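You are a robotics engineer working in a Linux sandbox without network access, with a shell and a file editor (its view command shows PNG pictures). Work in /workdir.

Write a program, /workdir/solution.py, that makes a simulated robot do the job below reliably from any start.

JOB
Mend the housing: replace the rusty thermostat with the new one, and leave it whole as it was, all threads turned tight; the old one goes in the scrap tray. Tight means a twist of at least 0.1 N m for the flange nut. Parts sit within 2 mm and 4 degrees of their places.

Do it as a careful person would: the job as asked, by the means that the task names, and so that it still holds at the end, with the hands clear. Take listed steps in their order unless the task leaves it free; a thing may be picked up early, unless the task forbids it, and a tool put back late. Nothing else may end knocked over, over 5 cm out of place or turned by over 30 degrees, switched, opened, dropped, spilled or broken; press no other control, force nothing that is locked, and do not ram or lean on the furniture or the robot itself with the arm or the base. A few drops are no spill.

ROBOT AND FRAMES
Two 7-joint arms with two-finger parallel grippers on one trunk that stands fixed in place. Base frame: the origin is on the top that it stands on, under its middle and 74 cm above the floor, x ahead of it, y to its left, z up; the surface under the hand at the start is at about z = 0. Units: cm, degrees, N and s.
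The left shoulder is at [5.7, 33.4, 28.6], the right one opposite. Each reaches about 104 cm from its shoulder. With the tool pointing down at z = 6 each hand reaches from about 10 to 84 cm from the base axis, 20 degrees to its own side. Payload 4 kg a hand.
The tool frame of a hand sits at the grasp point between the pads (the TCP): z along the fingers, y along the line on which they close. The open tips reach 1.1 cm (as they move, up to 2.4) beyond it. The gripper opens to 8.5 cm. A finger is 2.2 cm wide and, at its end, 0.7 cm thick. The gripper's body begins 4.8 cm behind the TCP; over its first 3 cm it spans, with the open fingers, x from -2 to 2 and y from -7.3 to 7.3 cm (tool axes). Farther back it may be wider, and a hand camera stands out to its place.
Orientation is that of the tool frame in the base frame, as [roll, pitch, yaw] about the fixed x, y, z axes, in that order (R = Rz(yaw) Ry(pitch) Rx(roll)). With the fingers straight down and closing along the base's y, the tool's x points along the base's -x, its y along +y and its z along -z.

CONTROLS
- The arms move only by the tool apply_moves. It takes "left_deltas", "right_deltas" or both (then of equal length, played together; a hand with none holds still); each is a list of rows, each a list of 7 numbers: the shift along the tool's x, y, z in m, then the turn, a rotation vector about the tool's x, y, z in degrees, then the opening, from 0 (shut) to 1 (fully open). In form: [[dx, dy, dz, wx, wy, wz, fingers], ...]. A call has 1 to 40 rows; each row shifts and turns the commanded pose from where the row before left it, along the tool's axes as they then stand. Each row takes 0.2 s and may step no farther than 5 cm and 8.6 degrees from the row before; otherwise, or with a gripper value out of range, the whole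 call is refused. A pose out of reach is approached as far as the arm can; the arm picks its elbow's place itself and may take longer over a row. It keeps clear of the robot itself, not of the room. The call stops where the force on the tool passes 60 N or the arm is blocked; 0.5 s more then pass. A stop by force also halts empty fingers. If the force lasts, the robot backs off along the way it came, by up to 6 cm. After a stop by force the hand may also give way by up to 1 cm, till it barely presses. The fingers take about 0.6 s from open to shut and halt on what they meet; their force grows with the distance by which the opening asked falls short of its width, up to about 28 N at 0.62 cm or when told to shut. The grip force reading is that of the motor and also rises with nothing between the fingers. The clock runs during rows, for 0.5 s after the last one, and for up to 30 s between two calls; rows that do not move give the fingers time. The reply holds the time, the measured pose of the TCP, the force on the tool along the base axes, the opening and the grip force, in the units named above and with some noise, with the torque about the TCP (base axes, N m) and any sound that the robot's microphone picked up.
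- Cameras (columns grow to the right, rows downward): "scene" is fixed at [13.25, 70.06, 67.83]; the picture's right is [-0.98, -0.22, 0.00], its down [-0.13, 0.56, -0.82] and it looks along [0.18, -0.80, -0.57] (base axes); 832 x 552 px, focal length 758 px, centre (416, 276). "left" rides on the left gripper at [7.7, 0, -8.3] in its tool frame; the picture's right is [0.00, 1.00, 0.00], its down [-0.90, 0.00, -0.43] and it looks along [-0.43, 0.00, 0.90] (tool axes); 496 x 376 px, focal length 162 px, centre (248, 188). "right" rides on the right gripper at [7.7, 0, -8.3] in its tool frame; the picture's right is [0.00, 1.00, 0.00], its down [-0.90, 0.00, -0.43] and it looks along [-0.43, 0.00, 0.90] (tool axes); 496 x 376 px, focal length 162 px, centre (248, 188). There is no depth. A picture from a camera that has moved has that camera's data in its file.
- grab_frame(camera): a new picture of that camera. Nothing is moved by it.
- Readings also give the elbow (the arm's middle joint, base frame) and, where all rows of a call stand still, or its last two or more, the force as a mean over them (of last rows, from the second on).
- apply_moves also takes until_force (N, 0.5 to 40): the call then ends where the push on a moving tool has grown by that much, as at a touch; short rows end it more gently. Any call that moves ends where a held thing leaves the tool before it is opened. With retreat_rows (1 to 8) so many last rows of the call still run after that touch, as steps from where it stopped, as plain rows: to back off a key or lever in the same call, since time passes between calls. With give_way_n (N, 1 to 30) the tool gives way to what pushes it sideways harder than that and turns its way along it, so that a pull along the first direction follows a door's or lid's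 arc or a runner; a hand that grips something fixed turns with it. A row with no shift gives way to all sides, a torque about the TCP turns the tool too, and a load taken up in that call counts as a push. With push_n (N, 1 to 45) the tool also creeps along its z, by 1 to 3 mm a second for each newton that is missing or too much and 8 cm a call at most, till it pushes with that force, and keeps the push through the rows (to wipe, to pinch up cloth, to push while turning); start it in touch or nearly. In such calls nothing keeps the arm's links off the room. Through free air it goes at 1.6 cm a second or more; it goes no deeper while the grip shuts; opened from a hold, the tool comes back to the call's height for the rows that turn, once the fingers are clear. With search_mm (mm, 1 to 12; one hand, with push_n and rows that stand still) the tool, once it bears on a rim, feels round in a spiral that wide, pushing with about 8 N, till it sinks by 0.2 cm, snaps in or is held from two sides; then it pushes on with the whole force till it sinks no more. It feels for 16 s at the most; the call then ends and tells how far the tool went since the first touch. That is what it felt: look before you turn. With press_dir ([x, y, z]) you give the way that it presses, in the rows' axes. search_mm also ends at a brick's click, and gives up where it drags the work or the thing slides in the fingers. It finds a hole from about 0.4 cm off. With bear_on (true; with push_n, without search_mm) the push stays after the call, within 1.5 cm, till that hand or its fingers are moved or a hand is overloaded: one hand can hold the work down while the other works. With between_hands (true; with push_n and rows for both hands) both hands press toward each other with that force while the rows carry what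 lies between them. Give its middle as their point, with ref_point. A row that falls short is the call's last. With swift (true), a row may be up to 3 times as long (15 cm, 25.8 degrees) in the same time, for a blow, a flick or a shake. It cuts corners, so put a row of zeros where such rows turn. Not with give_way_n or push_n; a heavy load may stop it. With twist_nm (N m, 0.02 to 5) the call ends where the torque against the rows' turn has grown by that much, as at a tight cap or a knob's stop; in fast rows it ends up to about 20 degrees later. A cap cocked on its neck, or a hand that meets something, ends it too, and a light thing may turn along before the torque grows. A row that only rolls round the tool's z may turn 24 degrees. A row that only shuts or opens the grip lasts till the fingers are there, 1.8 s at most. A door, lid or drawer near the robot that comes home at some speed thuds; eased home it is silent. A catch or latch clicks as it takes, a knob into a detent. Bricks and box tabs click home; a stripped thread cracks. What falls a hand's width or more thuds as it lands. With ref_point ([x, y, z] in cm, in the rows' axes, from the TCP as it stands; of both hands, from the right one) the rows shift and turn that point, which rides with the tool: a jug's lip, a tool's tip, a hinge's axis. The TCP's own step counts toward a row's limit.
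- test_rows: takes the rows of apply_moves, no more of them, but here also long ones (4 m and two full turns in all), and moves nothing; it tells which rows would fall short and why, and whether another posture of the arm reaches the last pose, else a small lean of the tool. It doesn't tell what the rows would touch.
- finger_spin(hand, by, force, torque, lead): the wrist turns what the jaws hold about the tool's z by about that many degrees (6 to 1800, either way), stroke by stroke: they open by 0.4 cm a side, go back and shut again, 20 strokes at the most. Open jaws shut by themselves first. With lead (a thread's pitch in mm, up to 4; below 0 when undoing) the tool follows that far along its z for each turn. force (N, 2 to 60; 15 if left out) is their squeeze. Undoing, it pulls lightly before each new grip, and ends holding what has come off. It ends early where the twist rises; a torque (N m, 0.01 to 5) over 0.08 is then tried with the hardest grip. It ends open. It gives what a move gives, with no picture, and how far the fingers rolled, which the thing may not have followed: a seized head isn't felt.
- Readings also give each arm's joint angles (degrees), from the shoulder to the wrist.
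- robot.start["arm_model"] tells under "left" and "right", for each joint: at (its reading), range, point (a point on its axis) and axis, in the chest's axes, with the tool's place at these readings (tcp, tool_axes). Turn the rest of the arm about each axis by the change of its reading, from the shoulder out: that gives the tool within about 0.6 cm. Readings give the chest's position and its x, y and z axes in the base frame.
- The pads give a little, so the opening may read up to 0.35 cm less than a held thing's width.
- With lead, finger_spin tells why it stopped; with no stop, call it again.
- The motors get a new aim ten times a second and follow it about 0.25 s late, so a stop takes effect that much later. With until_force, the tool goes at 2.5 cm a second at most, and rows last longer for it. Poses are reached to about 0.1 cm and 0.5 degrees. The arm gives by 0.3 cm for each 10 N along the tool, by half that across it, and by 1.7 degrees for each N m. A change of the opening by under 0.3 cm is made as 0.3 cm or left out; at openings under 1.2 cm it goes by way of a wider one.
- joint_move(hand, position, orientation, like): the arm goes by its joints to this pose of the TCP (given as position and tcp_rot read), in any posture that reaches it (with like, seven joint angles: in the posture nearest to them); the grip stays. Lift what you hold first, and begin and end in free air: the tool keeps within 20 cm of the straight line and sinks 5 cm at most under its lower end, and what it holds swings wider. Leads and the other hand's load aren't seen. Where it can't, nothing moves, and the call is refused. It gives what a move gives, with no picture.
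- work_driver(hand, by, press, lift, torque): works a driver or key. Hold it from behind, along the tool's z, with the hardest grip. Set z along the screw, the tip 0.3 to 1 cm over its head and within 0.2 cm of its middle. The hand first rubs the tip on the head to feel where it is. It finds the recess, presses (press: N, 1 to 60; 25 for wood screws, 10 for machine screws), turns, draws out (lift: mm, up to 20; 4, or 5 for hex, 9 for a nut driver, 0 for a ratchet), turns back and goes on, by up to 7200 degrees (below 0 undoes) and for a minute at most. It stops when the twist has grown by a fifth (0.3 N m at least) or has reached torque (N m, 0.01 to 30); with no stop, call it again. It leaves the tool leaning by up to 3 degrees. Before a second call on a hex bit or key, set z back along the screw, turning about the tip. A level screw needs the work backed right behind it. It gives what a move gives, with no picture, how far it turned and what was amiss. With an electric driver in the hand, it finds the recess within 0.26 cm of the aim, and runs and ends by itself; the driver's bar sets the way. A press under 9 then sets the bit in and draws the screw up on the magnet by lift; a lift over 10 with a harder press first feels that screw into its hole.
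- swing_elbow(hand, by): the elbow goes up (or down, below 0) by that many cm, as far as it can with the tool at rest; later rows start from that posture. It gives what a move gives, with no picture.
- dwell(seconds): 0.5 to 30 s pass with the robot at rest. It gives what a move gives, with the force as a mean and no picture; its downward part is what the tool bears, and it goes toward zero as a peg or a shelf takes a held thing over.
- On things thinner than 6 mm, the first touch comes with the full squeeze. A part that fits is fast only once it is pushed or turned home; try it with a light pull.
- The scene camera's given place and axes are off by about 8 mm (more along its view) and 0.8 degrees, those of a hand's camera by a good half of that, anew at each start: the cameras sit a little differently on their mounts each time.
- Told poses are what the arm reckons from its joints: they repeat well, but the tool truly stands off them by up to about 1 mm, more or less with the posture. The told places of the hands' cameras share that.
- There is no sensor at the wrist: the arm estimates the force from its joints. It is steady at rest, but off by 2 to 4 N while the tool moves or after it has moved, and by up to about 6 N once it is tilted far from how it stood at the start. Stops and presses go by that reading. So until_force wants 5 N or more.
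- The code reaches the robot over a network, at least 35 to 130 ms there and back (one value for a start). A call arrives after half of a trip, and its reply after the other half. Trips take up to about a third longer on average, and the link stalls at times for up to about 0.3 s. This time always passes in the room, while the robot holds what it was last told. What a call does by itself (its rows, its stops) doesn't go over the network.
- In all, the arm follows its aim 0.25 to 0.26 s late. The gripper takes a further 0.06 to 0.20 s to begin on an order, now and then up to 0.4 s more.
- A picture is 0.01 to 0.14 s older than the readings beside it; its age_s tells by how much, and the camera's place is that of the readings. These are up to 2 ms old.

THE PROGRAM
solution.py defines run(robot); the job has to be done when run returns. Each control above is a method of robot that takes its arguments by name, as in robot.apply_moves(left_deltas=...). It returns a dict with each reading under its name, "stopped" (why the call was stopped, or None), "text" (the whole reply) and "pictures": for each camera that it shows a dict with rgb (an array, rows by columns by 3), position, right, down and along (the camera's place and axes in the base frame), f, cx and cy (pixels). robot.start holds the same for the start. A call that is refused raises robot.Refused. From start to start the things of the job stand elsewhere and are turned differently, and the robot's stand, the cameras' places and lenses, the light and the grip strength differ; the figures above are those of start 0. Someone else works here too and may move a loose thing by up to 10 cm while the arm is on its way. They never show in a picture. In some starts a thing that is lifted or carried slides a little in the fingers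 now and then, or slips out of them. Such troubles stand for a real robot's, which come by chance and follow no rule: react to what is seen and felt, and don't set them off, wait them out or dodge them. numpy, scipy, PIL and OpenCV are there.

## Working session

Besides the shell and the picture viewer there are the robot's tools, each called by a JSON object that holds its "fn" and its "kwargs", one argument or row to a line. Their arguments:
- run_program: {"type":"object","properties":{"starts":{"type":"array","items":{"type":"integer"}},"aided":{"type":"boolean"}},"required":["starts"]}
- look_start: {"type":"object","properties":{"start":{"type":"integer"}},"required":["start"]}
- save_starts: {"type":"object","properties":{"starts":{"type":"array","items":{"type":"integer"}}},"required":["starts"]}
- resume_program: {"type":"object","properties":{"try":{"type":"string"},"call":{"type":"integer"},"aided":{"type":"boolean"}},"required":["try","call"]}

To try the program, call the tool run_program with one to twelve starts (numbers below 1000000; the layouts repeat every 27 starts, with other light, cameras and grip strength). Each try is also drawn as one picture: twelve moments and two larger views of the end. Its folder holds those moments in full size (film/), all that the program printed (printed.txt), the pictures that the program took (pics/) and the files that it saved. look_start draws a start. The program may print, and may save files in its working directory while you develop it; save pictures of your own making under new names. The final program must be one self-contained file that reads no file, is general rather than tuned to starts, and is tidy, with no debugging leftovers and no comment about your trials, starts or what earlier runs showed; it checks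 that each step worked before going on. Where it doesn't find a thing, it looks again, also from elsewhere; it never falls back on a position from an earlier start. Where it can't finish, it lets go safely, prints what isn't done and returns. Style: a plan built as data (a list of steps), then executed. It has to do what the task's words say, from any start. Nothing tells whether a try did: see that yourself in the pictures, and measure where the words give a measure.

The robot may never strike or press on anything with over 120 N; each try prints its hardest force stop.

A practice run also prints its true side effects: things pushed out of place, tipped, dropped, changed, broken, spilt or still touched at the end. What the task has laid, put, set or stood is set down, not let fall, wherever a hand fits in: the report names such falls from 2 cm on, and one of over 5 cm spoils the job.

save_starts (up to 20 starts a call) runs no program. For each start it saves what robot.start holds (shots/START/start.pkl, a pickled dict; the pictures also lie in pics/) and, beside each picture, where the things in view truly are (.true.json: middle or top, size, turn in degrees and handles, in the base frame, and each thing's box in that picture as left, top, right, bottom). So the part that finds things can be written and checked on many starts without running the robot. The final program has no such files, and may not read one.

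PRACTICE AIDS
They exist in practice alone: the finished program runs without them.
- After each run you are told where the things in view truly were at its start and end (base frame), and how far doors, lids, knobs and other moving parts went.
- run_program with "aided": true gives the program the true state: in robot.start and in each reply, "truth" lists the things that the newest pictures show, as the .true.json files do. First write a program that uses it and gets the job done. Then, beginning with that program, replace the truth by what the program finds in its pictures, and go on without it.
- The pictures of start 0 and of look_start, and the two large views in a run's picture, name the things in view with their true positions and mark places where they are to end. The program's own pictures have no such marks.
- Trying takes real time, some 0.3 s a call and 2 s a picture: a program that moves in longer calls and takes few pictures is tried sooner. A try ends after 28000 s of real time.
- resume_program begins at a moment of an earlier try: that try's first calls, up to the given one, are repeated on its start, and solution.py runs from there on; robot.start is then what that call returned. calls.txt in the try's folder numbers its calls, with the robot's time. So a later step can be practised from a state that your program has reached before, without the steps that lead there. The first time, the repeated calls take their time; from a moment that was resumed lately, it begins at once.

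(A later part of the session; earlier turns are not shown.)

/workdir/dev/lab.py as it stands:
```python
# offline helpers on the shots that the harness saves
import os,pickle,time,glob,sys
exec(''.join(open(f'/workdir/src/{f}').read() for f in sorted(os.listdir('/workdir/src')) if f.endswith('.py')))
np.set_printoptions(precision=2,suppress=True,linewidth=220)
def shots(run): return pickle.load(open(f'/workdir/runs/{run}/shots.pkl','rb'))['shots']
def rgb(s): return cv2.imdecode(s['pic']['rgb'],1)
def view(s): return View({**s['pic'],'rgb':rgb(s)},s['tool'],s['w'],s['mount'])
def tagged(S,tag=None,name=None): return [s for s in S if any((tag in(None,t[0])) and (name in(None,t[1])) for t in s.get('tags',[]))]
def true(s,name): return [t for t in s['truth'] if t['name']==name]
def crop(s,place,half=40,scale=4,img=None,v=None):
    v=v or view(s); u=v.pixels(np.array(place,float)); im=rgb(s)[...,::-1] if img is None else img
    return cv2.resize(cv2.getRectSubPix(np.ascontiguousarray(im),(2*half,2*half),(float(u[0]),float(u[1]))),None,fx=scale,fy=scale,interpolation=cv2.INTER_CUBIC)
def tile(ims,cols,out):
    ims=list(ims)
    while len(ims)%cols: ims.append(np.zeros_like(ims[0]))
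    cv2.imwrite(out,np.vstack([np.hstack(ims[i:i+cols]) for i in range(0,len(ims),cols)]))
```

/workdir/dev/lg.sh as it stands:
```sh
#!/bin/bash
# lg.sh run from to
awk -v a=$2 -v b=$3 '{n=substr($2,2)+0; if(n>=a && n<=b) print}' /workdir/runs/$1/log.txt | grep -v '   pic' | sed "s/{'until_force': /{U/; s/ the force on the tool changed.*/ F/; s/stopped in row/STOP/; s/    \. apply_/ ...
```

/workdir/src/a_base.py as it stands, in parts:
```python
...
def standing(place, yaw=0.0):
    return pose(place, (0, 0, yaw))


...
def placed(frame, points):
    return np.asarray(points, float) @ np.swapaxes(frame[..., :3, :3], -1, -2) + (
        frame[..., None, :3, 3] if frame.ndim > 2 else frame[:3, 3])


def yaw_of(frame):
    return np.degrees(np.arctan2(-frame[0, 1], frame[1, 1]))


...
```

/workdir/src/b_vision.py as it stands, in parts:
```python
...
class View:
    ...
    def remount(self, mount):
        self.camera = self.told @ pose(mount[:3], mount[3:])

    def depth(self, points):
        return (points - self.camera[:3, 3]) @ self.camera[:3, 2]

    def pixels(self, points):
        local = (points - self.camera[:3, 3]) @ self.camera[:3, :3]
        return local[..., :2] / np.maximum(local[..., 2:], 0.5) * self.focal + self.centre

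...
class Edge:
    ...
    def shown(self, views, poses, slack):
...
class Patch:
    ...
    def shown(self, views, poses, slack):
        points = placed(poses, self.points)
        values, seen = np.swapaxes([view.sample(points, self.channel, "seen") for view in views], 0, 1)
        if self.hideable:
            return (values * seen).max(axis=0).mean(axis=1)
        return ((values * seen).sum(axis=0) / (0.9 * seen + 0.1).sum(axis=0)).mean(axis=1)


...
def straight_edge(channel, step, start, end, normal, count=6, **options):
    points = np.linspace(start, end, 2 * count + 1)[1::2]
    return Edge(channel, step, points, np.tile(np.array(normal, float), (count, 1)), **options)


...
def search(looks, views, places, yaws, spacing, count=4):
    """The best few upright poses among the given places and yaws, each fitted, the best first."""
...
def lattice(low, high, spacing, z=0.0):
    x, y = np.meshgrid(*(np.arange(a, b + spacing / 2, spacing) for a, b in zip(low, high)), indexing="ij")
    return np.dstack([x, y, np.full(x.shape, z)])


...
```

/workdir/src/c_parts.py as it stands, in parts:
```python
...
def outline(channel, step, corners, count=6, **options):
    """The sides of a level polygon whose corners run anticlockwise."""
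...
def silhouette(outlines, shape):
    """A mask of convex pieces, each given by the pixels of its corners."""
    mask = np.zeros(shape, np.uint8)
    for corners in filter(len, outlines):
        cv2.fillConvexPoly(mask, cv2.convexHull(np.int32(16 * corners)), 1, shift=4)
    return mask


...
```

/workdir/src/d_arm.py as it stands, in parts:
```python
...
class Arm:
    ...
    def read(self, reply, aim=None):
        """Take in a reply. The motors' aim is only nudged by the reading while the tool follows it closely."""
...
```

View /workdir/dev/out/a7o.png

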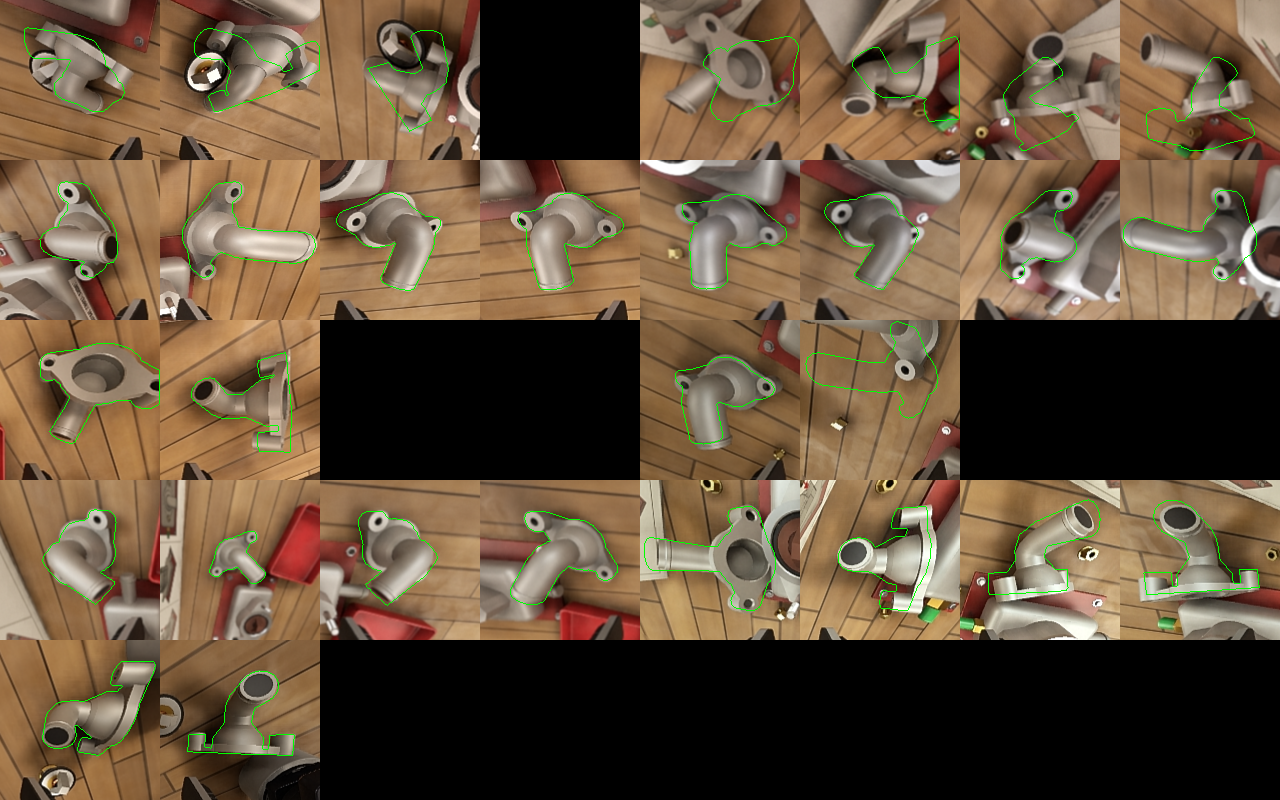

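View /workdir/dev/out/a7.png

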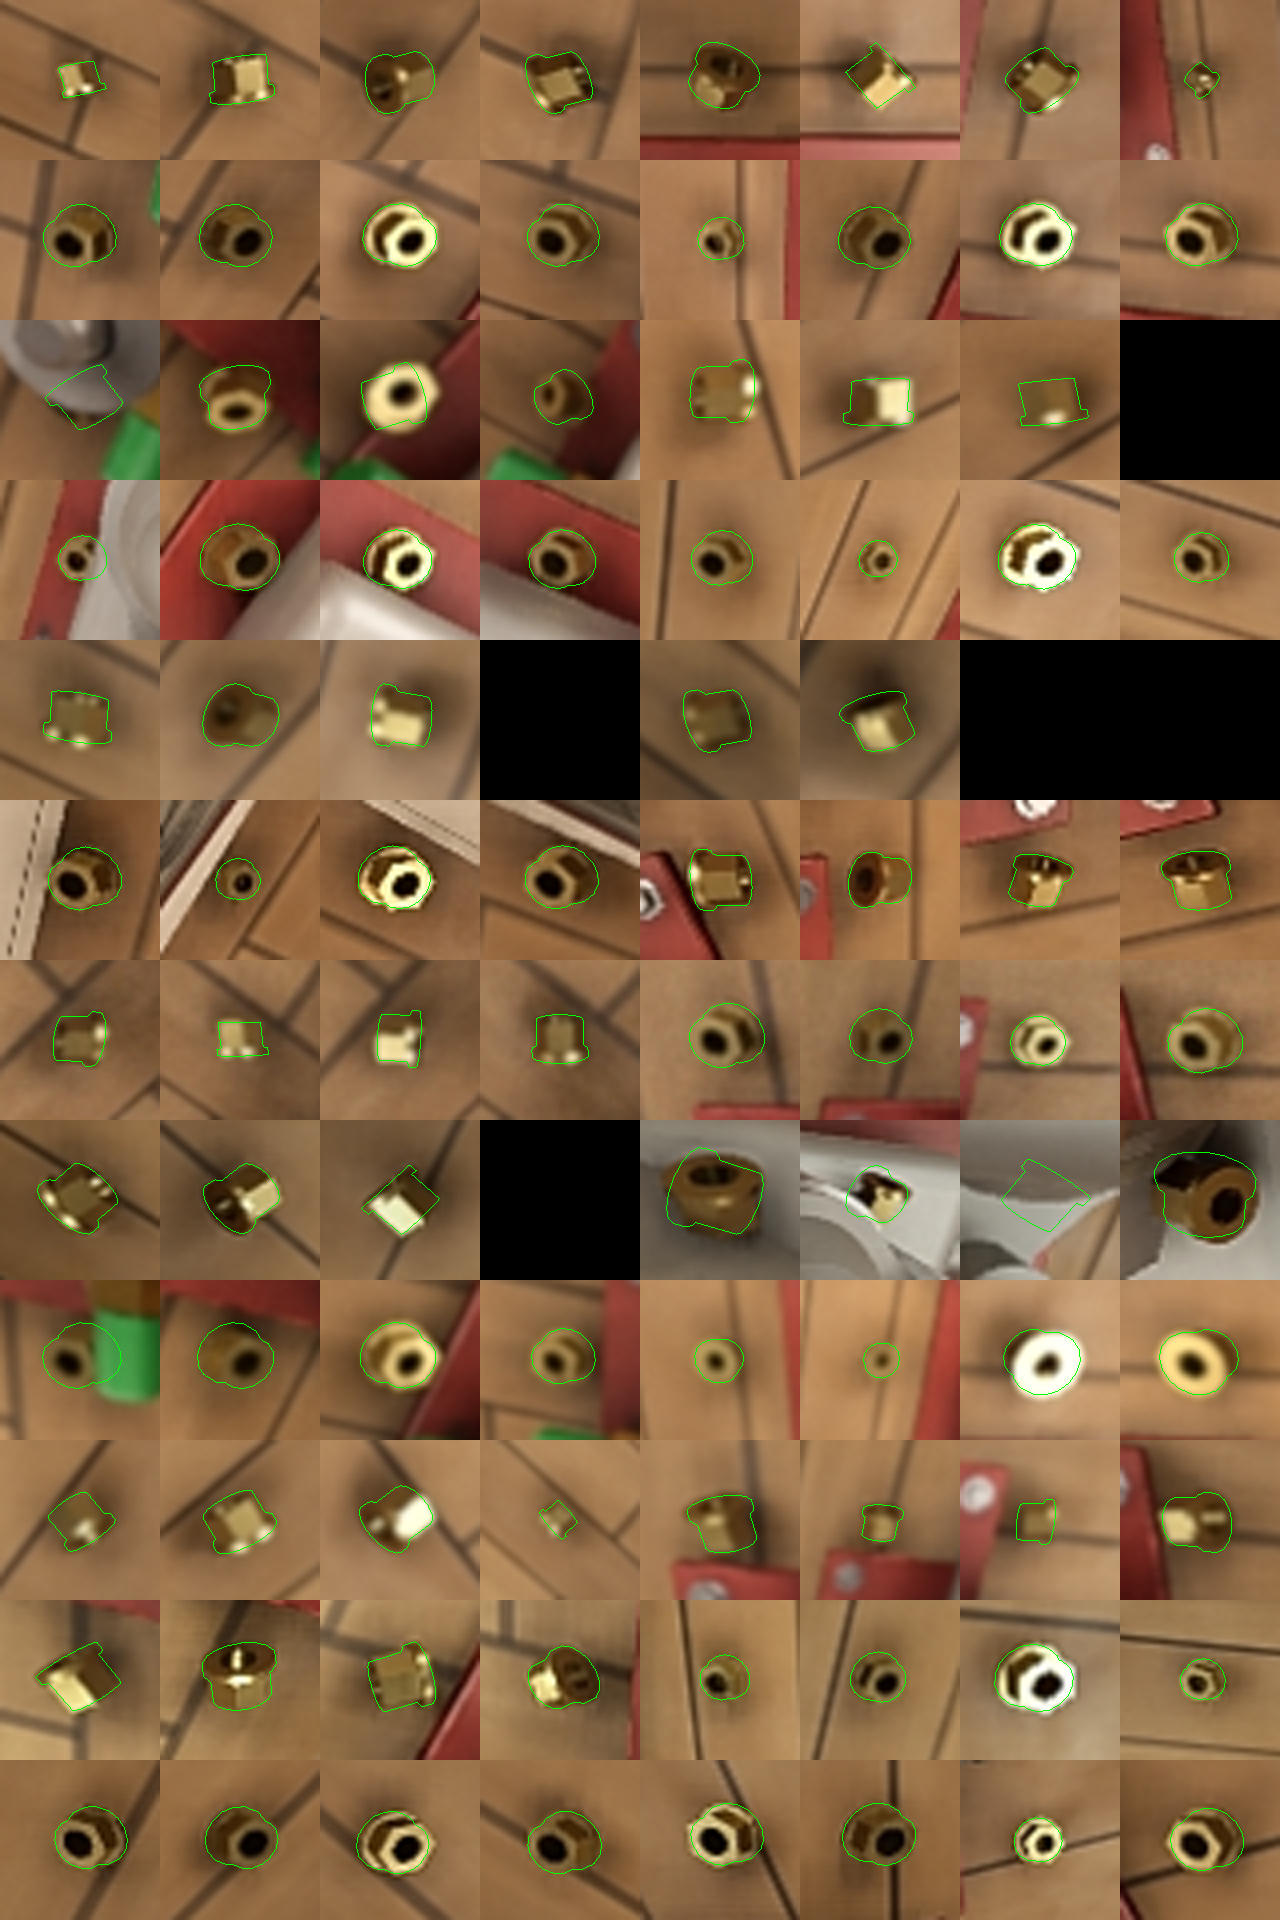

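```bash
cd /workdir && for r in runs/01[6-9]_*; do grep -H "MOVED" $r/log.txt | sed 's/runs.//; s/.log.txt//' | cut -c1-200; done | grep -v "^019" ; echo; grep -h "MOVED\|LANDED\|DROPPED" runs/019_start46/log.txt | cut -c1-200; n=$(grep "MOVED water" runs/019_start46/log.txt | tail -1 | awk '{print substr($2,2)}'); dev/lg.sh 019_start46 $((n-8)) $((n+1))
```

```text
018_start27:  499.4 #78 MOVED flange nut [(49.0, 11.1, 0.6, 0), (36.0, 1.2, 11.0, 0)] -> [(49.0, 11.1, 0.6, 0), (36.0, 1.2, 11.8, 1)]
018_start28:  310.1 #66 MOVED flange nut [(31.0, 15.8, 11.0, 0), (31.0, 6.2, 10.5, 0)] -> [(30.9, 15.8, 11.7, 1), (31.0, 6.2, 10.5, 0)]
018_start29:  499.9 #74 MOVED flange nut [(39.1, 5.1, 0.6, 0), (26.0, -3.8, 11.0, 0)] -> [(39.1, 5.1, 0.6, 0), (26.0, -3.8, 11.8, 0)]
018_start31:  493.0 #74 MOVED flange nut [(49.1, -0.9, 0.6, 0), (36.0, -8.8, 11.0, 0)] -> [(49.1, -0.9, 0.6, 0), (35.9, -8.8, 11.7, 1)]
018_start33:  511.2 #76 MOVED flange nut [(43.0, 16.9, 0.6, 0), (36.0, -3.8, 11.0, 0)] -> [(43.0, 16.9, 0.6, 0), (36.0, -3.8, 11.8, 1)]
018_start34:  508.6 #77 MOVED flange nut [(44.1, 16.1, 0.6, 0), (31.0, 6.2, 11.0, 0)] -> [(44.1, 16.1, 0.6, 0), (31.1, 6.2, 11.8, 1)]
018_start34:  595.8 #132 MOVED new thermostat [(30.4, 31.2, 2.3, 0)] -> [(24.7, 31.1, 2.3, 0)]
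018_start37:  287.6 #58 MOVED flange nut [(26.0, 15.8, 11.0, 0), (26.0, 6.2, 10.5, 0)] -> [(26.0, 15.8, 11.8, 1), (26.0, 6.2, 10.5, 0)]
018_start38:  604.4 #153 MOVED water outlet [(21.0, 2.6, 4.0, 0)] -> [(15.5, 2.3, 4.0, 0)]

  294.7 #59 MOVED flange nut [(31.0, 10.8, 11.0, 0), (31.0, 1.2, 10.5, 0)] -> [(31.1, 10.8, 11.8, 0), (31.0, 1.2, 10.5, 0)]
  298.0 #62 DROPPED first nut [23.98 11.31 12.15]
  309.7 #68 LANDED first nut [{'name': 'flange nut', 'centre': [12.8, 8.4, 0.8], 'size': [1.7, 1.7, 1.1], 'yaw': -107.0, 'tilt': 103, 'foot_top_z': [-0.5, 2.0]}]
  526.6 #88 MOVED flange nut [(12.8, 8.4, 0.8, 103), (31.0, 1.2, 11.0, 0)] -> [(12.8, 8.4, 0.8, 103), (31.0, 1.2, 11.8, 1)]
  530.0 #91 DROPPED second nut [34.18  1.48 11.79]
  542.9 #97 LANDED second nut [{'name': 'flange nut', 'centre': [34.0, 2.6, 5.2], 'size': [1.7, 1.7, 1.1], 'yaw': 172.0, 'tilt': 103, 'foot_top_z': [4.2, 6.1]}]
  575.2 #118 DROPPED outlet [19.87 19.85  1.18]
  583.5 #125 LANDED outlet [{'name': 'water outlet', 'centre': [18.7, 16.6, 4.0], 'size': [11.8, 9.3, 8.1], 'yaw': -61.0, 'tilt': 0, 'foot_top_z': [0.0, 8.1]}]
  591.4 #129 MOVED water outlet [(18.7, 16.6, 4.0, 0)] -> [(16.4, 24.5, 4.0, 0)]
 578.7 #121 r 2 {} [19.85 19.82 16.58] [180. 0. 25.] w 5.69 F [ 1.1 0.1 -0.4] Tz 0.03 j [-12 -56] 
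 580.0 #122 r 3 {} [19.93 19.85 24.03] [180. -0. 25.] w 5.69 F [1.6 1.7 1.7] Tz -0.02 j [-13 -55] 
 580.0 #123 LOOKOUT outlet est [19.87 19.85 1.18] -0 tilt 0 ERR [0.12 2.67 1.18] -29.0 true tilt 0 
 583.5 #124 r 13 {} [19.85 19.81 24.01] [180. -0. 125.] w 5.69 F [3.3 1.6 0.6] Tz -0.07 j [-38 33] 
 583.5 #125 LOOKOUT outlet est [19.87 19.85 1.18] -0 tilt 0 ERR [0.12 2.67 1.18] -29.0 true tilt 0 
 583.5 #125 LANDED outlet [{'name': 'water outlet', 'centre': [18.7, 16.6, 4.0], 'size': [11.8, 9.3, 8.1], 'yaw': -61.0, 'tilt': 0, 'foot_top_z': [0.0, 8.1]}]
 586.9 #126 r 13 {} [23.23 2.91 14.78] [-180. 0. 31.] w 8.5 F [ 0.6 -0.3 0.9] Tz -0.15 j [-15 -41] 
 587.9 #127 r 2 {U12.0} [23.28 2.99 14.02] [-180. 0. 31.] w 8.5 F [-0.3 -0.9 2.9] Tz 0.0 j [-14 -42] 
 587.9 #128 TROUBLE the right hand has no free way 
 587.9 #128 TROUBLE the right hand has no free way 
 591.4 #129 r 12 {} [32.28 21.2 13.92] [-180. 0. 121.] w 8.5 F [-0.8 -1.2 2.2] Tz 0.1 j [-34 40] 
 591.4 #129 MOVED water outlet 
```

```bash
cd /workdir && for r in 28 34 37 38; do n=$(grep "isn't where" runs/018_start$r/log.txt | head -1 | awk '{print substr($2,2)}'); echo == $r; dev/lg.sh 018_start$r $((n-4)) $((n+6)) 170; done
```

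```text
== 28
 641.0 #176 r 3 {} [31. 11.01 15.21] [-180. 0. 90.] w 2.99 F [ 0.3 1.5 -1.4] Tz -0.09 j [-6 26] 
 641.0 #177 LET GO r new thermostat est [30.98 10.98 4.7 ] 90 tilt 0 ERR [-0.02 0.08 0. ] 0.1 true tilt 0 inhand [-0.09 0.02 10.51] w 2.99 score 0.55 
 643.4 #178 r 8 {} [10.98 20.08 12.05] [180. -0. 30.] w 5.13 F [ 0.6 1. -2.3] Tz 0.04 j [ 9 -50] 
 644.2 #179 r 1 {U12.0} [11.08 20.16 11.72] [180. -0. 30.] w 5.13 F [ 0.8 1. -1.8] Tz -0.01 j [ 9 -49] 
 644.2 #180 HOVER r outlet est [11.62 20.71 0. ] 38 tilt 0 ERR [0.57 0.63 0. ] 9.3 true tilt 0 inhand [-0.09 0.01 11.72] w 5.13 score 0.65 
 644.2 #180 TROUBLE the outlet isn't where it was 
 645.5 #181 r 2 {} [11.09 20.15 11.71] [180. -0. 30.] w 6.12 F [ 0.8 0.9 -1.7] Tz -0.01 j [ 9 -49] 
 646.7 #182 r 3 {} [11.07 20.1 16.76] [180. -0. 30.] w 6.12 F [-0.2 1.9 -1.9] Tz 0.06 j [ 10 -49] 
 647.5 #183 r 1 {} [11.09 20.1 19.39] [180. -0. 30.] w 6.12 F [-1.6 1.5 -1.3] Tz 0.11 j [ 10 -49] 
 648.5 #184 r 2 {} [11.11 20.09 21.98] [-180. 0. 44.] w 6.12 F [-0.2 1.4 -1.1] Tz 0.09 j [ 7 -37] 
 648.5 #185 TROUBLE the right hand has no free way 
 649.9 #186 r 2 {} [11.03 20.15 21.99] [180. 0. 44.] w 7.13 F [ 0.1 1.6 -1.4] Tz 0.01 j [ 7 -37] 
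== 34
 583.5 #129 l 20 {} [36.14 58.95 34.21] [180. -0. 41.] w 3.01 F [0.4 0. 1.1] Tz -0.06 j [56 14] 
 586.9 #130 . joint_ l 0 [36.12 59. 33.96] [-180. 0. 41.] w 3.01 F [ 0.2 0.3 -0.1] Tz -0.01 j [1 0] 
 594.6 #131 r 35 {} [30.67 31.15 12.04] [180. 0. 30.] w 3.04 F [ 1.1 -0.3 0.1] Tz -0.04 j [-18 -44] 
 595.8 #132 r 3 {U12.0} [30.6 31.18 10.65] [-180. 0. 30.] w 3.04 F [2.4 0.5 0.5] Tz 0.09 j [-18 -45] 
 595.8 #132 MOVED new thermostat 
 595.8 #133 HOVER r new thermostat est [29.34 29.55 0. ] 112 tilt 0 ERR [ 4.64 -1.55 0. ] 87.0 true tilt 0 inhand [-5.11 -2.88 10.67] w 3.04 score 0.09 
 595.8 #133 TROUBLE the new thermostat isn't where it was 
 597.5 #134 r 2 {} [30.6 31.18 10.69] [-180. -0. 30.] w 4.03 F [3.5 0.8 0. ] Tz 0.06 j [-18 -45] 
 598.8 #135 r 3 {} [30.61 31.16 15.63] [-180. -0. 30.] w 4.03 F [ 1.8 -0.3 -0.2] Tz -0.08 j [-18 -44] 
 599.9 #136 r 2 {} [30.57 31.15 19.38] [-180. -0. 30.] w 4.03 F [ 0.1 -0.5 -1.2] Tz -0.19 j [-18 -43] 
 601.3 #137 r 5 {} [30.53 31.06 24.5 ] [-180. -0. 30.] w 4.03 F [0.8 0.2 0.4] Tz -0.11 j [-15 -39] 
 602.5 #138 r 2 {} [30.5 30.95 25.06] [-180. -0. 30.] w 4.03 F [ 0.1 -1.5 1.3] Tz -0.15 j [-15 -39] 
 602.5 #138 TROUBLE the right hand didn't arrive: out of reach 
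 603.7 #139 r 2 {} [30.5 30.94 25.05] [-180. -0. 30.] w 5.04 F [ 0.2 -1.6 1.2] Tz -0.13 j [-15 -39] 
== 37
 615.0 #156 r 3 {} [26.12 10.95 15.39] [180. -0. 90.] w 2.99 F [-0.3 0.9 -2. ] Tz 0.06 j [-31 7] 
 615.0 #157 LET GO r new thermostat est [26.07 11.06 4.7 ] 90 tilt 0 ERR [ 0.07 -0.04 0. ] 0.1 true tilt 0 inhand [ 0.11 -0.18 10.69] w 2.99 score 0.59 
 617.5 #158 r 8 {} [11.25 8.13 12.25] [-180. 0. 30.] w 5.13 F [ 1.1 1. -0.1] Tz -0.01 j [-15 -62] 
 618.2 #159 r 1 {U12.0} [11.27 8.12 11.71] [-180. 0. 30.] w 5.13 F [0.5 1. 0. ] Tz 0.01 j [-15 -62] 
 618.2 #160 HOVER r outlet est [11.81 8.6 0. ] 39 tilt 0 ERR [0.67 0.5 0. ] 8.6 true tilt 0 inhand [-0.08 -0.05 11.71] w 5.13 score 0.71 
 618.2 #160 TROUBLE the outlet isn't where it was 
 619.6 #161 r 2 {} [11.27 8.11 11.7 ] [-180. 0. 30.] w 6.12 F [0.4 0.9 0. ] Tz 0.02 j [-15 -62] 
 620.8 #162 r 3 {} [11.31 8.07 16.75] [-180. 0. 30.] w 6.12 F [-1.1 0.9 -1.7] Tz -0.05 j [-16 -60] 
 621.7 #163 r 1 {} [11.29 8.09 19.4 ] [-180. 0. 30.] w 6.12 F [-0.6 0.8 -1.9] Tz -0.03 j [-17 -59] 
 622.6 #164 r 2 {} [11.32 8.06 22.04] [180. 0. 42.] w 6.12 F [-0.7 1. -2.5] Tz 0.01 j [-20 -48] 
 625.6 #166 r 11 {} [11.32 8.1 22.01] [180. -0. 123.] w 6.12 F [-1.1 -0.5 -1.1] Tz -0.01 j [-39 24] 
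== 38
 599.2 #150 r 2 {} [36.04 6. 10.33] [180. 0. 90.] w 3.0 F [ 0.1 -1. -0.9] Tz 0.07 j [-40 10] 
 600.4 #151 r 3 {} [36.07 5.96 15.41] [180. 0. 90.] w 3.0 F [ 0.5 0.6 -1.7] Tz -0.31 j [-42 13] 
 600.4 #152 LET GO r new thermostat est [36.06 5.94 4.7 ] 90 tilt 0 ERR [0.06 0.04 0. ] 0.0 true tilt 0 inhand [-0.06 -0.11 10.71] w 3.0 score 0.58 
 604.4 #153 r 16 {} [22.14 1.89 12.07] [-180. 0. -31.] w 5.12 F [-1.3 -1. 0.5] Tz 0.0 j [ -11 -103] 
 604.4 #153 MOVED water outlet 
 604.4 #154 HOVER r outlet est [22.94 3.62 0. ] 60 tilt 0 ERR [6.37 1.86 0. ] 86.8 true tilt 0 inhand [-4.68 2.98 12.08] w 5.12 score 0.41 
 604.4 #154 TROUBLE the outlet isn't where it was 
 605.9 #155 r 2 {} [22.14 1.9 12.07] [180. 0. -31.] w 6.12 F [-1.2 -1. 0.5] Tz 0.0 j [ -11 -103] 
 607.1 #156 r 3 {} [22.17 1.93 17.09] [180. 0. -31.] w 6.12 F [-1.7 1.3 -1.8] Tz 0.08 j [ -12 -101] 
 607.9 #157 r 1 {} [22.16 1.87 17.6 ] [180. 0. -31.] w 6.12 F [-0.9 -0.1 -1.9] Tz -0.24 j [ -12 -101] 
 610.1 #158 r 8 {} [22.21 1.93 22.03] [180. 0. 25.] w 6.12 F [-2.3 -0.1 -1.4] Tz 0.14 j [-24 -48] 
 613.0 #160 r 11 {} [22.17 1.95 22. ] [-180. 0. 105.] w 6.12 F [-1. 1. -1.5] Tz 0.02 j [-44 23] 
```

```bash
cd /workdir && cat > dev/a4.py <<'E'
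exec(open('/workdir/dev/lab.py').read())
ims=[]
for run in sorted(glob.glob('/workdir/runs/01[89]_*')):
    run=os.path.basename(run); S=shots(run)[:18]; V=[view(s) for s in S[:2]]
    tt=[t for s in S for t in true(s,'leaflet')]
    t0=time.time(); r=search(LEAFLET.looks,V,lattice((44,-40),(80,50),3).reshape(-1,3),np.arange(-45,46,7.5),3,3)
    T=standing((*tt[0]['centre'][:2],0),tt[0]['yaw']+90) if tt else np.eye(4)
    print(run,T[:2,3],round(yaw_of(T)),(np.linalg.inv(T)@r[0][0])[:2,3],round(yaw_of(r[0][0])-yaw_of(T),1),[round(float(x[1]),2) for x in r],np.array([l.shown(V,r[0][0][None],0.)[0] for l in LEAFLET.looks]),np.array([l.shown(V,r[0][0][None],1.)[0] for l in LEAFLET.looks]))
    if len(ims)<6:
      for s,v in zip(S,V):
        im=np.ascontiguousarray(rgb(s)[...,::-1])
        for k,F in ((LEAFLET,r[0][0]),(TRUNK,np.eye(4))):
            m=silhouette([v.outline(placed(F,b)) for b in k.bodies],im.shape[:2]); cv2.drawContours(im,cv2.findContours(m,cv2.RETR_LIST,cv2.CHAIN_APPROX_NONE)[0],-1,(0,255,0),1)
        ims.append(im)
tile(ims,2,'/workdir/dev/out/a4.png')
E
python3 dev/a4.py
```

```text
018_start27 [65.   2.7] -8 [0.18 0.69] 0.2 [0.47, 0.47, 0.3] [0.45 0.81 0.06 0.26] [0.45 0.86 0.1  0.27]
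018_start28 [51.1  6.5] -5 [-0.04 -0.01] -0.8 [0.52, 0.52, 0.52] [0.9  0.37 0.03 0.56] [0.9  0.44 0.17 0.75]
018_start29 [52. 11.] 19 [ 0.18 -0.23] 0.5 [0.5, 0.5, 0.5] [0.84 0.51 0.11 0.2 ] [0.84 0.89 0.29 0.69]
018_start30 [59.4  6.5] -9 [0.1  0.25] 1.6 [0.45, 0.45, 0.45] [0.75 0.32 0.13 0.46] [0.75 0.87 0.3  0.61]
018_start31 [64.1  0. ] -6 [0.3 0.2] 0.4 [0.37, 0.25, 0.18] [0.51 0.43 0.08 0.25] [0.51 0.84 0.27 0.43]
018_start32 [60.5 10.6] 14 [0.24 0.34] 0.7 [0.48, 0.4, 0.26] [0.66 0.42 0.06 0.67] [0.66 0.64 0.31 0.64]
018_start33 [ 55.6 -12.7] -6 [-0.2   0.28] -0.5 [0.47, 0.45, 0.33] [0.9  0.37 0.21 0.09] [0.9  0.75 0.74 0.28]
018_start34 [59.2 17.7] 2 [-0.73 -0.4 ] -0.4 [0.47, 0.47, 0.46] [0.79 0.47 0.06 0.25] [0.79 0.49 0.17 0.67]
018_start35 [63.9 -2.1] 0 [-0.24 -0.61] -1.0 [0.4, 0.31, 0.29] [0.54 0.52 0.23 0.06] [0.54 0.88 0.54 0.31]
018_start36 [65.6 22.5] 0 [-0.1  -0.38] 0.0 [0.41, 0.34, 0.34] [0.44 0.54 0.2  0.32] [0.44 0.81 0.46 0.43]
018_start37 [54.2 -1.3] -3 [ 0.41 -0.31] 1.2 [0.39, 0.39, 0.32] [0.91 0.17 0.11 0.05] [0.91 0.63 0.4  0.24]
018_start38 [58.6  0.9] 1 [-0.27 -1.22] -0.5 [0.57, 0.57, 0.57] [0.94 0.66 0.15 0.09] [0.94 0.88 0.45 0.12]
019_start39 [63.3  5.2] 4 [-0.24  0.8 ] 0.1 [0.51, 0.51, 0.34] [0.56 0.77 0.   0.42] [ 0.56  0.88 -0.    0.61]
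019_start40 [66.1 15.8] -8 [-0.62  0.12] 0.7 [0.38, 0.38, 0.17] [0.42 0.58 0.05 0.25] [0.42 0.8  0.21 0.27]
019_start41 [54.3  6.9] -9 [-0.19 -0.56] 0.8 [0.64, 0.64, 0.34] [0.88 0.74 0.02 0.59] [0.88 0.86 0.19 0.71]
019_start42 [63.6  5.3] -1 [-0.03 -0.56] -0.5 [0.52, 0.52, 0.32] [0.54 0.71 0.15 0.47] [0.54 0.87 0.39 0.54]
019_start43 [60.4 27.3] 7 [ 0.06 -0.43] -0.2 [0.5, 0.37, 0.34] [0.62 0.77 0.08 0.12] [0.62 0.85 0.27 0.54]
019_start44 [57.4 16. ] -1 [-0.34 -0.54] -0.1 [0.54, 0.54, 0.33] [0.85 0.63 0.05 0.23] [0.85 0.84 0.14 0.66]
019_start45 [53.9 28.7] -16 [-0.24 -1.29] -0.0 [0.45, 0.44, 0.34] [0.71 0.58 0.05 0.11] [0.71 0.77 0.18 0.4 ]
019_start46 [60.2  0. ] 9 [0.4  0.05] -0.1 [0.55, 0.54, 0.28] [0.68 0.81 0.25 0.07] [0.68 0.88 0.54 0.32]
019_start47 [64.8 -0.7] 8 [-0.36 -0.77] -0.3 [0.52, 0.3, 0.18] [0.51 0.84 0.42 0.02] [0.51 0.87 0.43 0.13]
019_start48 [63.4  7.3] 3 [0.01 0.03] 0.8 [0.43, 0.4, 0.34] [0.56 0.4  0.06 0.59] [0.56 0.88 0.33 0.61]
019_start49 [ 59.9 -12.1] -8 [-0.35  0.62] 0.5 [0.47, 0.46, 0.33] [0.69 0.44 0.4  0.15] [0.69 0.86 0.71 0.24]
019_start50 [62.  13.2] -15 [ 0.37 -0.49] -0.1 [0.49, 0.36, 0.33] [0.52 0.7  0.08 0.39] [0.52 0.81 0.21 0.27]
```

View /workdir/dev/out/a4.png

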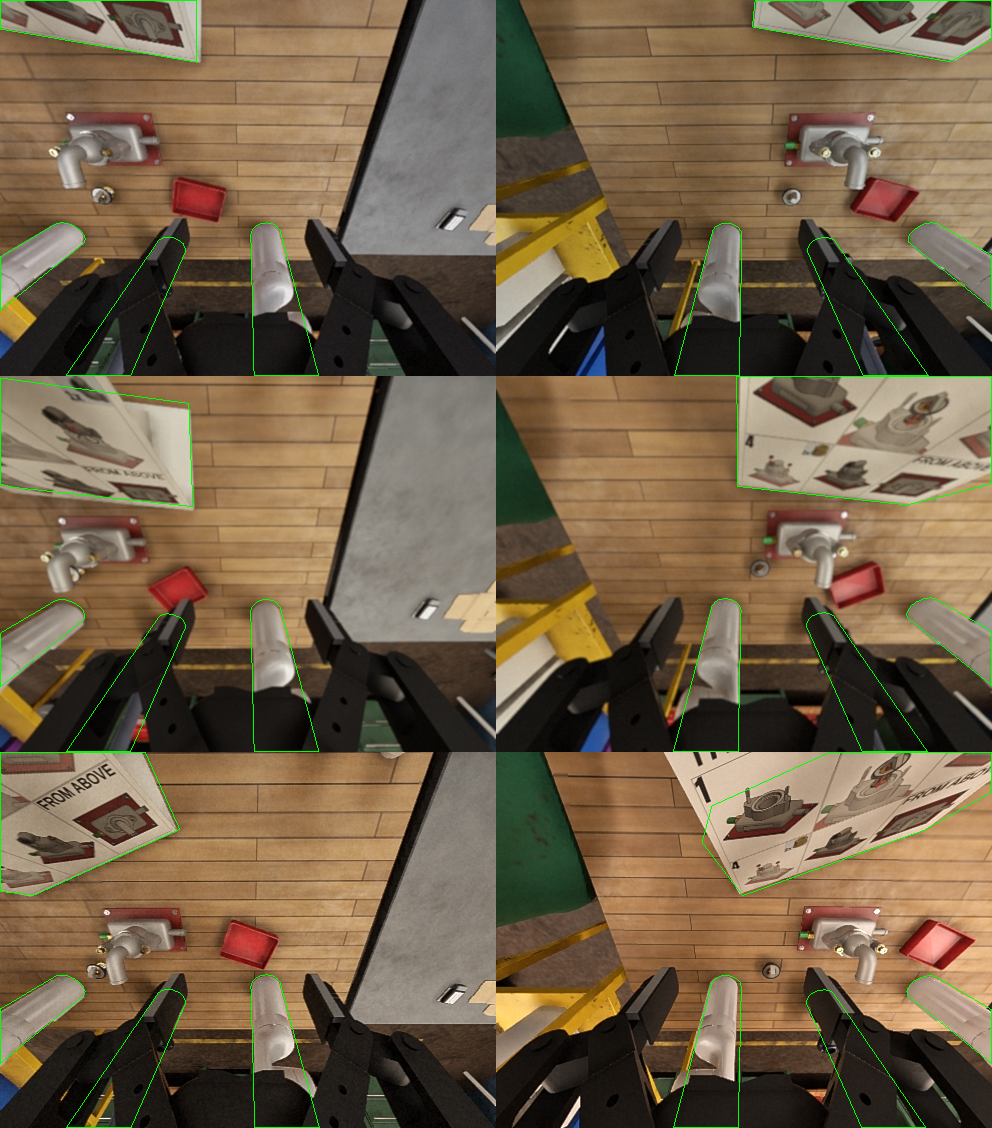

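```bash
cd /workdir && python3 - <<'E'
exec(open('/workdir/dev/lab.py').read())
for run in sorted(glob.glob('/workdir/runs/018_*'))[:6]:
    S=shots(os.path.basename(run))[:18]
    print([{k:v for k,v in t.items() if k!='box'} for s in S for t in true(s,'leaflet')][0])
S=shots('018_start29'); tt=[t for s in S for t in true(s,'leaflet')][0]
T=standing((*tt['centre'][:2],0),tt['yaw']+90); ims=[]
for s in [S[i] for i in (1,2,3,5,7,11)]:
    v=view(s); im=np.ascontiguousarray(rgb(s)[...,::-1]); P=placed(T,TENT)
    for a,b in ((0,1),(1,2),(3,4),(4,5),(0,3),(1,4),(2,5)):
        L=np.linspace(P[a],P[b],40); L=L[v.depth(L)>1]
        for u in v.pixels(L): cv2.circle(im,(int(u[0]),int(u[1])),1,(0,255,0),-1)
    print(v.camera[:3,3]); ims.append(im)
tile(ims,2,'/workdir/dev/out/a4.png')
E
```

```text
{'name': 'leaflet', 'centre': [65.0, 2.7, 13.3], 'size': [42.0, 19.3, 26.5], 'yaw': -98.0, 'tilt': 0, 'foot_top_z': [0.0, 26.5]}
{'name': 'leaflet', 'centre': [51.1, 6.5, 13.3], 'size': [42.0, 19.3, 26.5], 'yaw': -95.0, 'tilt': 0, 'foot_top_z': [0.0, 26.5]}
{'name': 'leaflet', 'centre': [52.0, 11.0, 13.3], 'size': [42.0, 19.3, 26.5], 'yaw': -71.0, 'tilt': 0, 'foot_top_z': [0.0, 26.5]}
{'name': 'leaflet', 'centre': [59.4, 6.5, 13.3], 'size': [42.0, 19.3, 26.5], 'yaw': -99.0, 'tilt': 0, 'foot_top_z': [0.0, 26.5]}
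{'name': 'leaflet', 'centre': [64.1, 0.0, 13.3], 'size': [42.0, 19.3, 26.5], 'yaw': -96.0, 'tilt': 0, 'foot_top_z': [0.0, 26.5]}
{'name': 'leaflet', 'centre': [60.5, 10.6, 13.3], 'size': [42.0, 19.3, 26.5], 'yaw': -76.0, 'tilt': 0, 'foot_top_z': [0.0, 26.5]}
[43.7  27.12 42.28]
[29.62  8.09 38.26]
[30.58 -1.53 28.31]
[28.99 17.39 28.27]
[19.17  5.21 28.38]
[ 29.38 -14.83  28.23]
```

View /workdir/dev/out/a4.png

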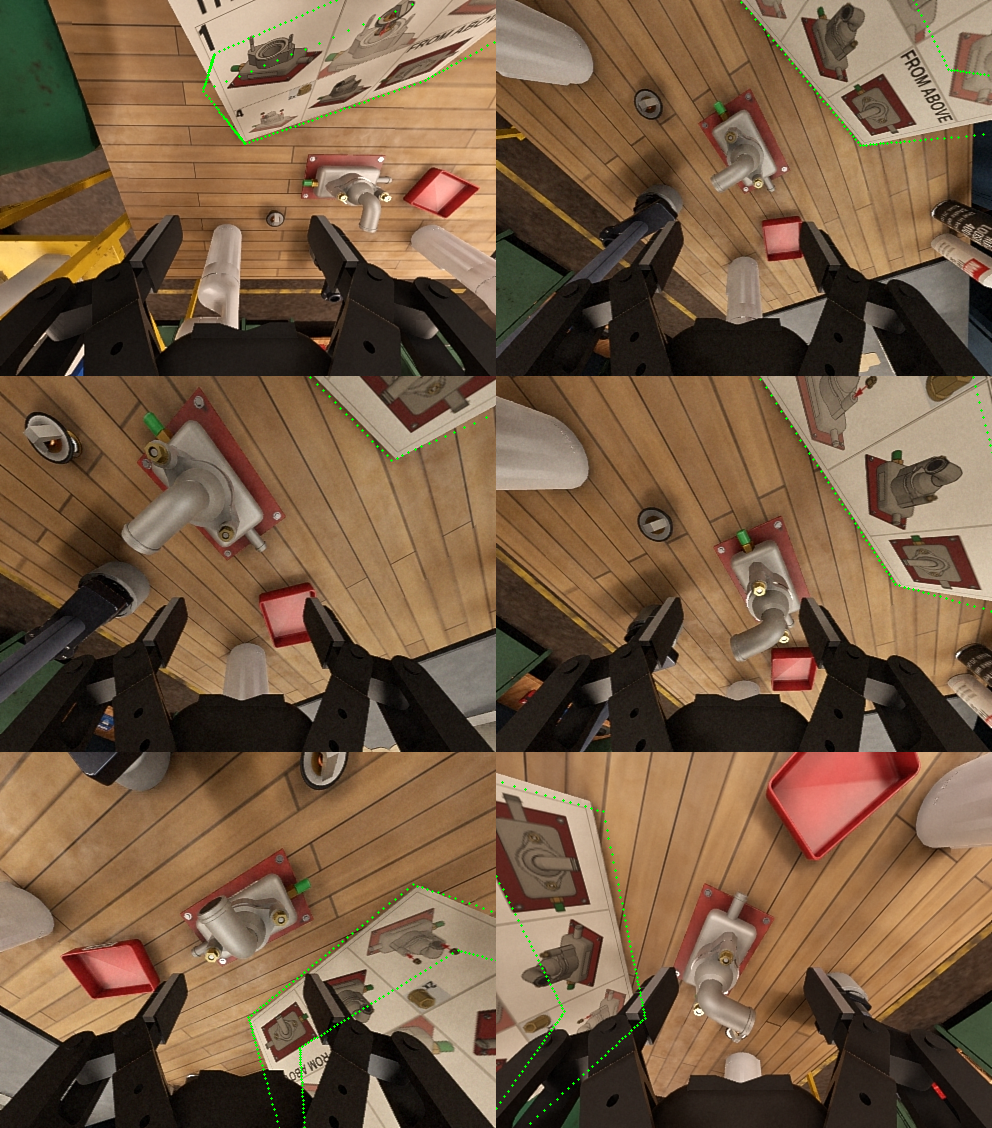

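```bash
cd /workdir && python3 - <<'E'
exec(open('/workdir/dev/lab.py').read())
D=[]
for run in sorted(glob.glob('/workdir/runs/018_*')):
    S=shots(os.path.basename(run)); m={s['side']:s['mount'] for s in S}; S=S[:18]; tt=[t for s in S for t in true(s,'leaflet')][0]
    V=[view(s) for s in S]
    for s,v in zip(S,V): v.remount(m[s['side']])
    D.append((V,standing((*tt['centre'][:2],0),tt['yaw']+90)))
for rx in np.arange(0,10.5,1):
    print(rx,[round(float(np.mean([straight_edge("foreign",0.7,(-9.65,side*w,0),(rx,side*w,26.5),(0,side,0),12,reach=0.5).shown(V,T[None],0.5)[0] for V,T in D for side in(1,-1)])),2) for w in (20.5,21,21.5)])
E
```

```text
0.0 [0.27, 0.31, 0.18]
1.0 [0.28, 0.34, 0.21]
2.0 [0.27, 0.38, 0.25]
3.0 [0.25, 0.41, 0.3]
4.0 [0.17, 0.43, 0.38]
5.0 [0.07, 0.4, 0.44]
6.0 [0.02, 0.33, 0.45]
7.0 [0.02, 0.25, 0.41]
8.0 [0.01, 0.2, 0.36]
9.0 [0.01, 0.16, 0.32]
10.0 [0.01, 0.14, 0.28]
```

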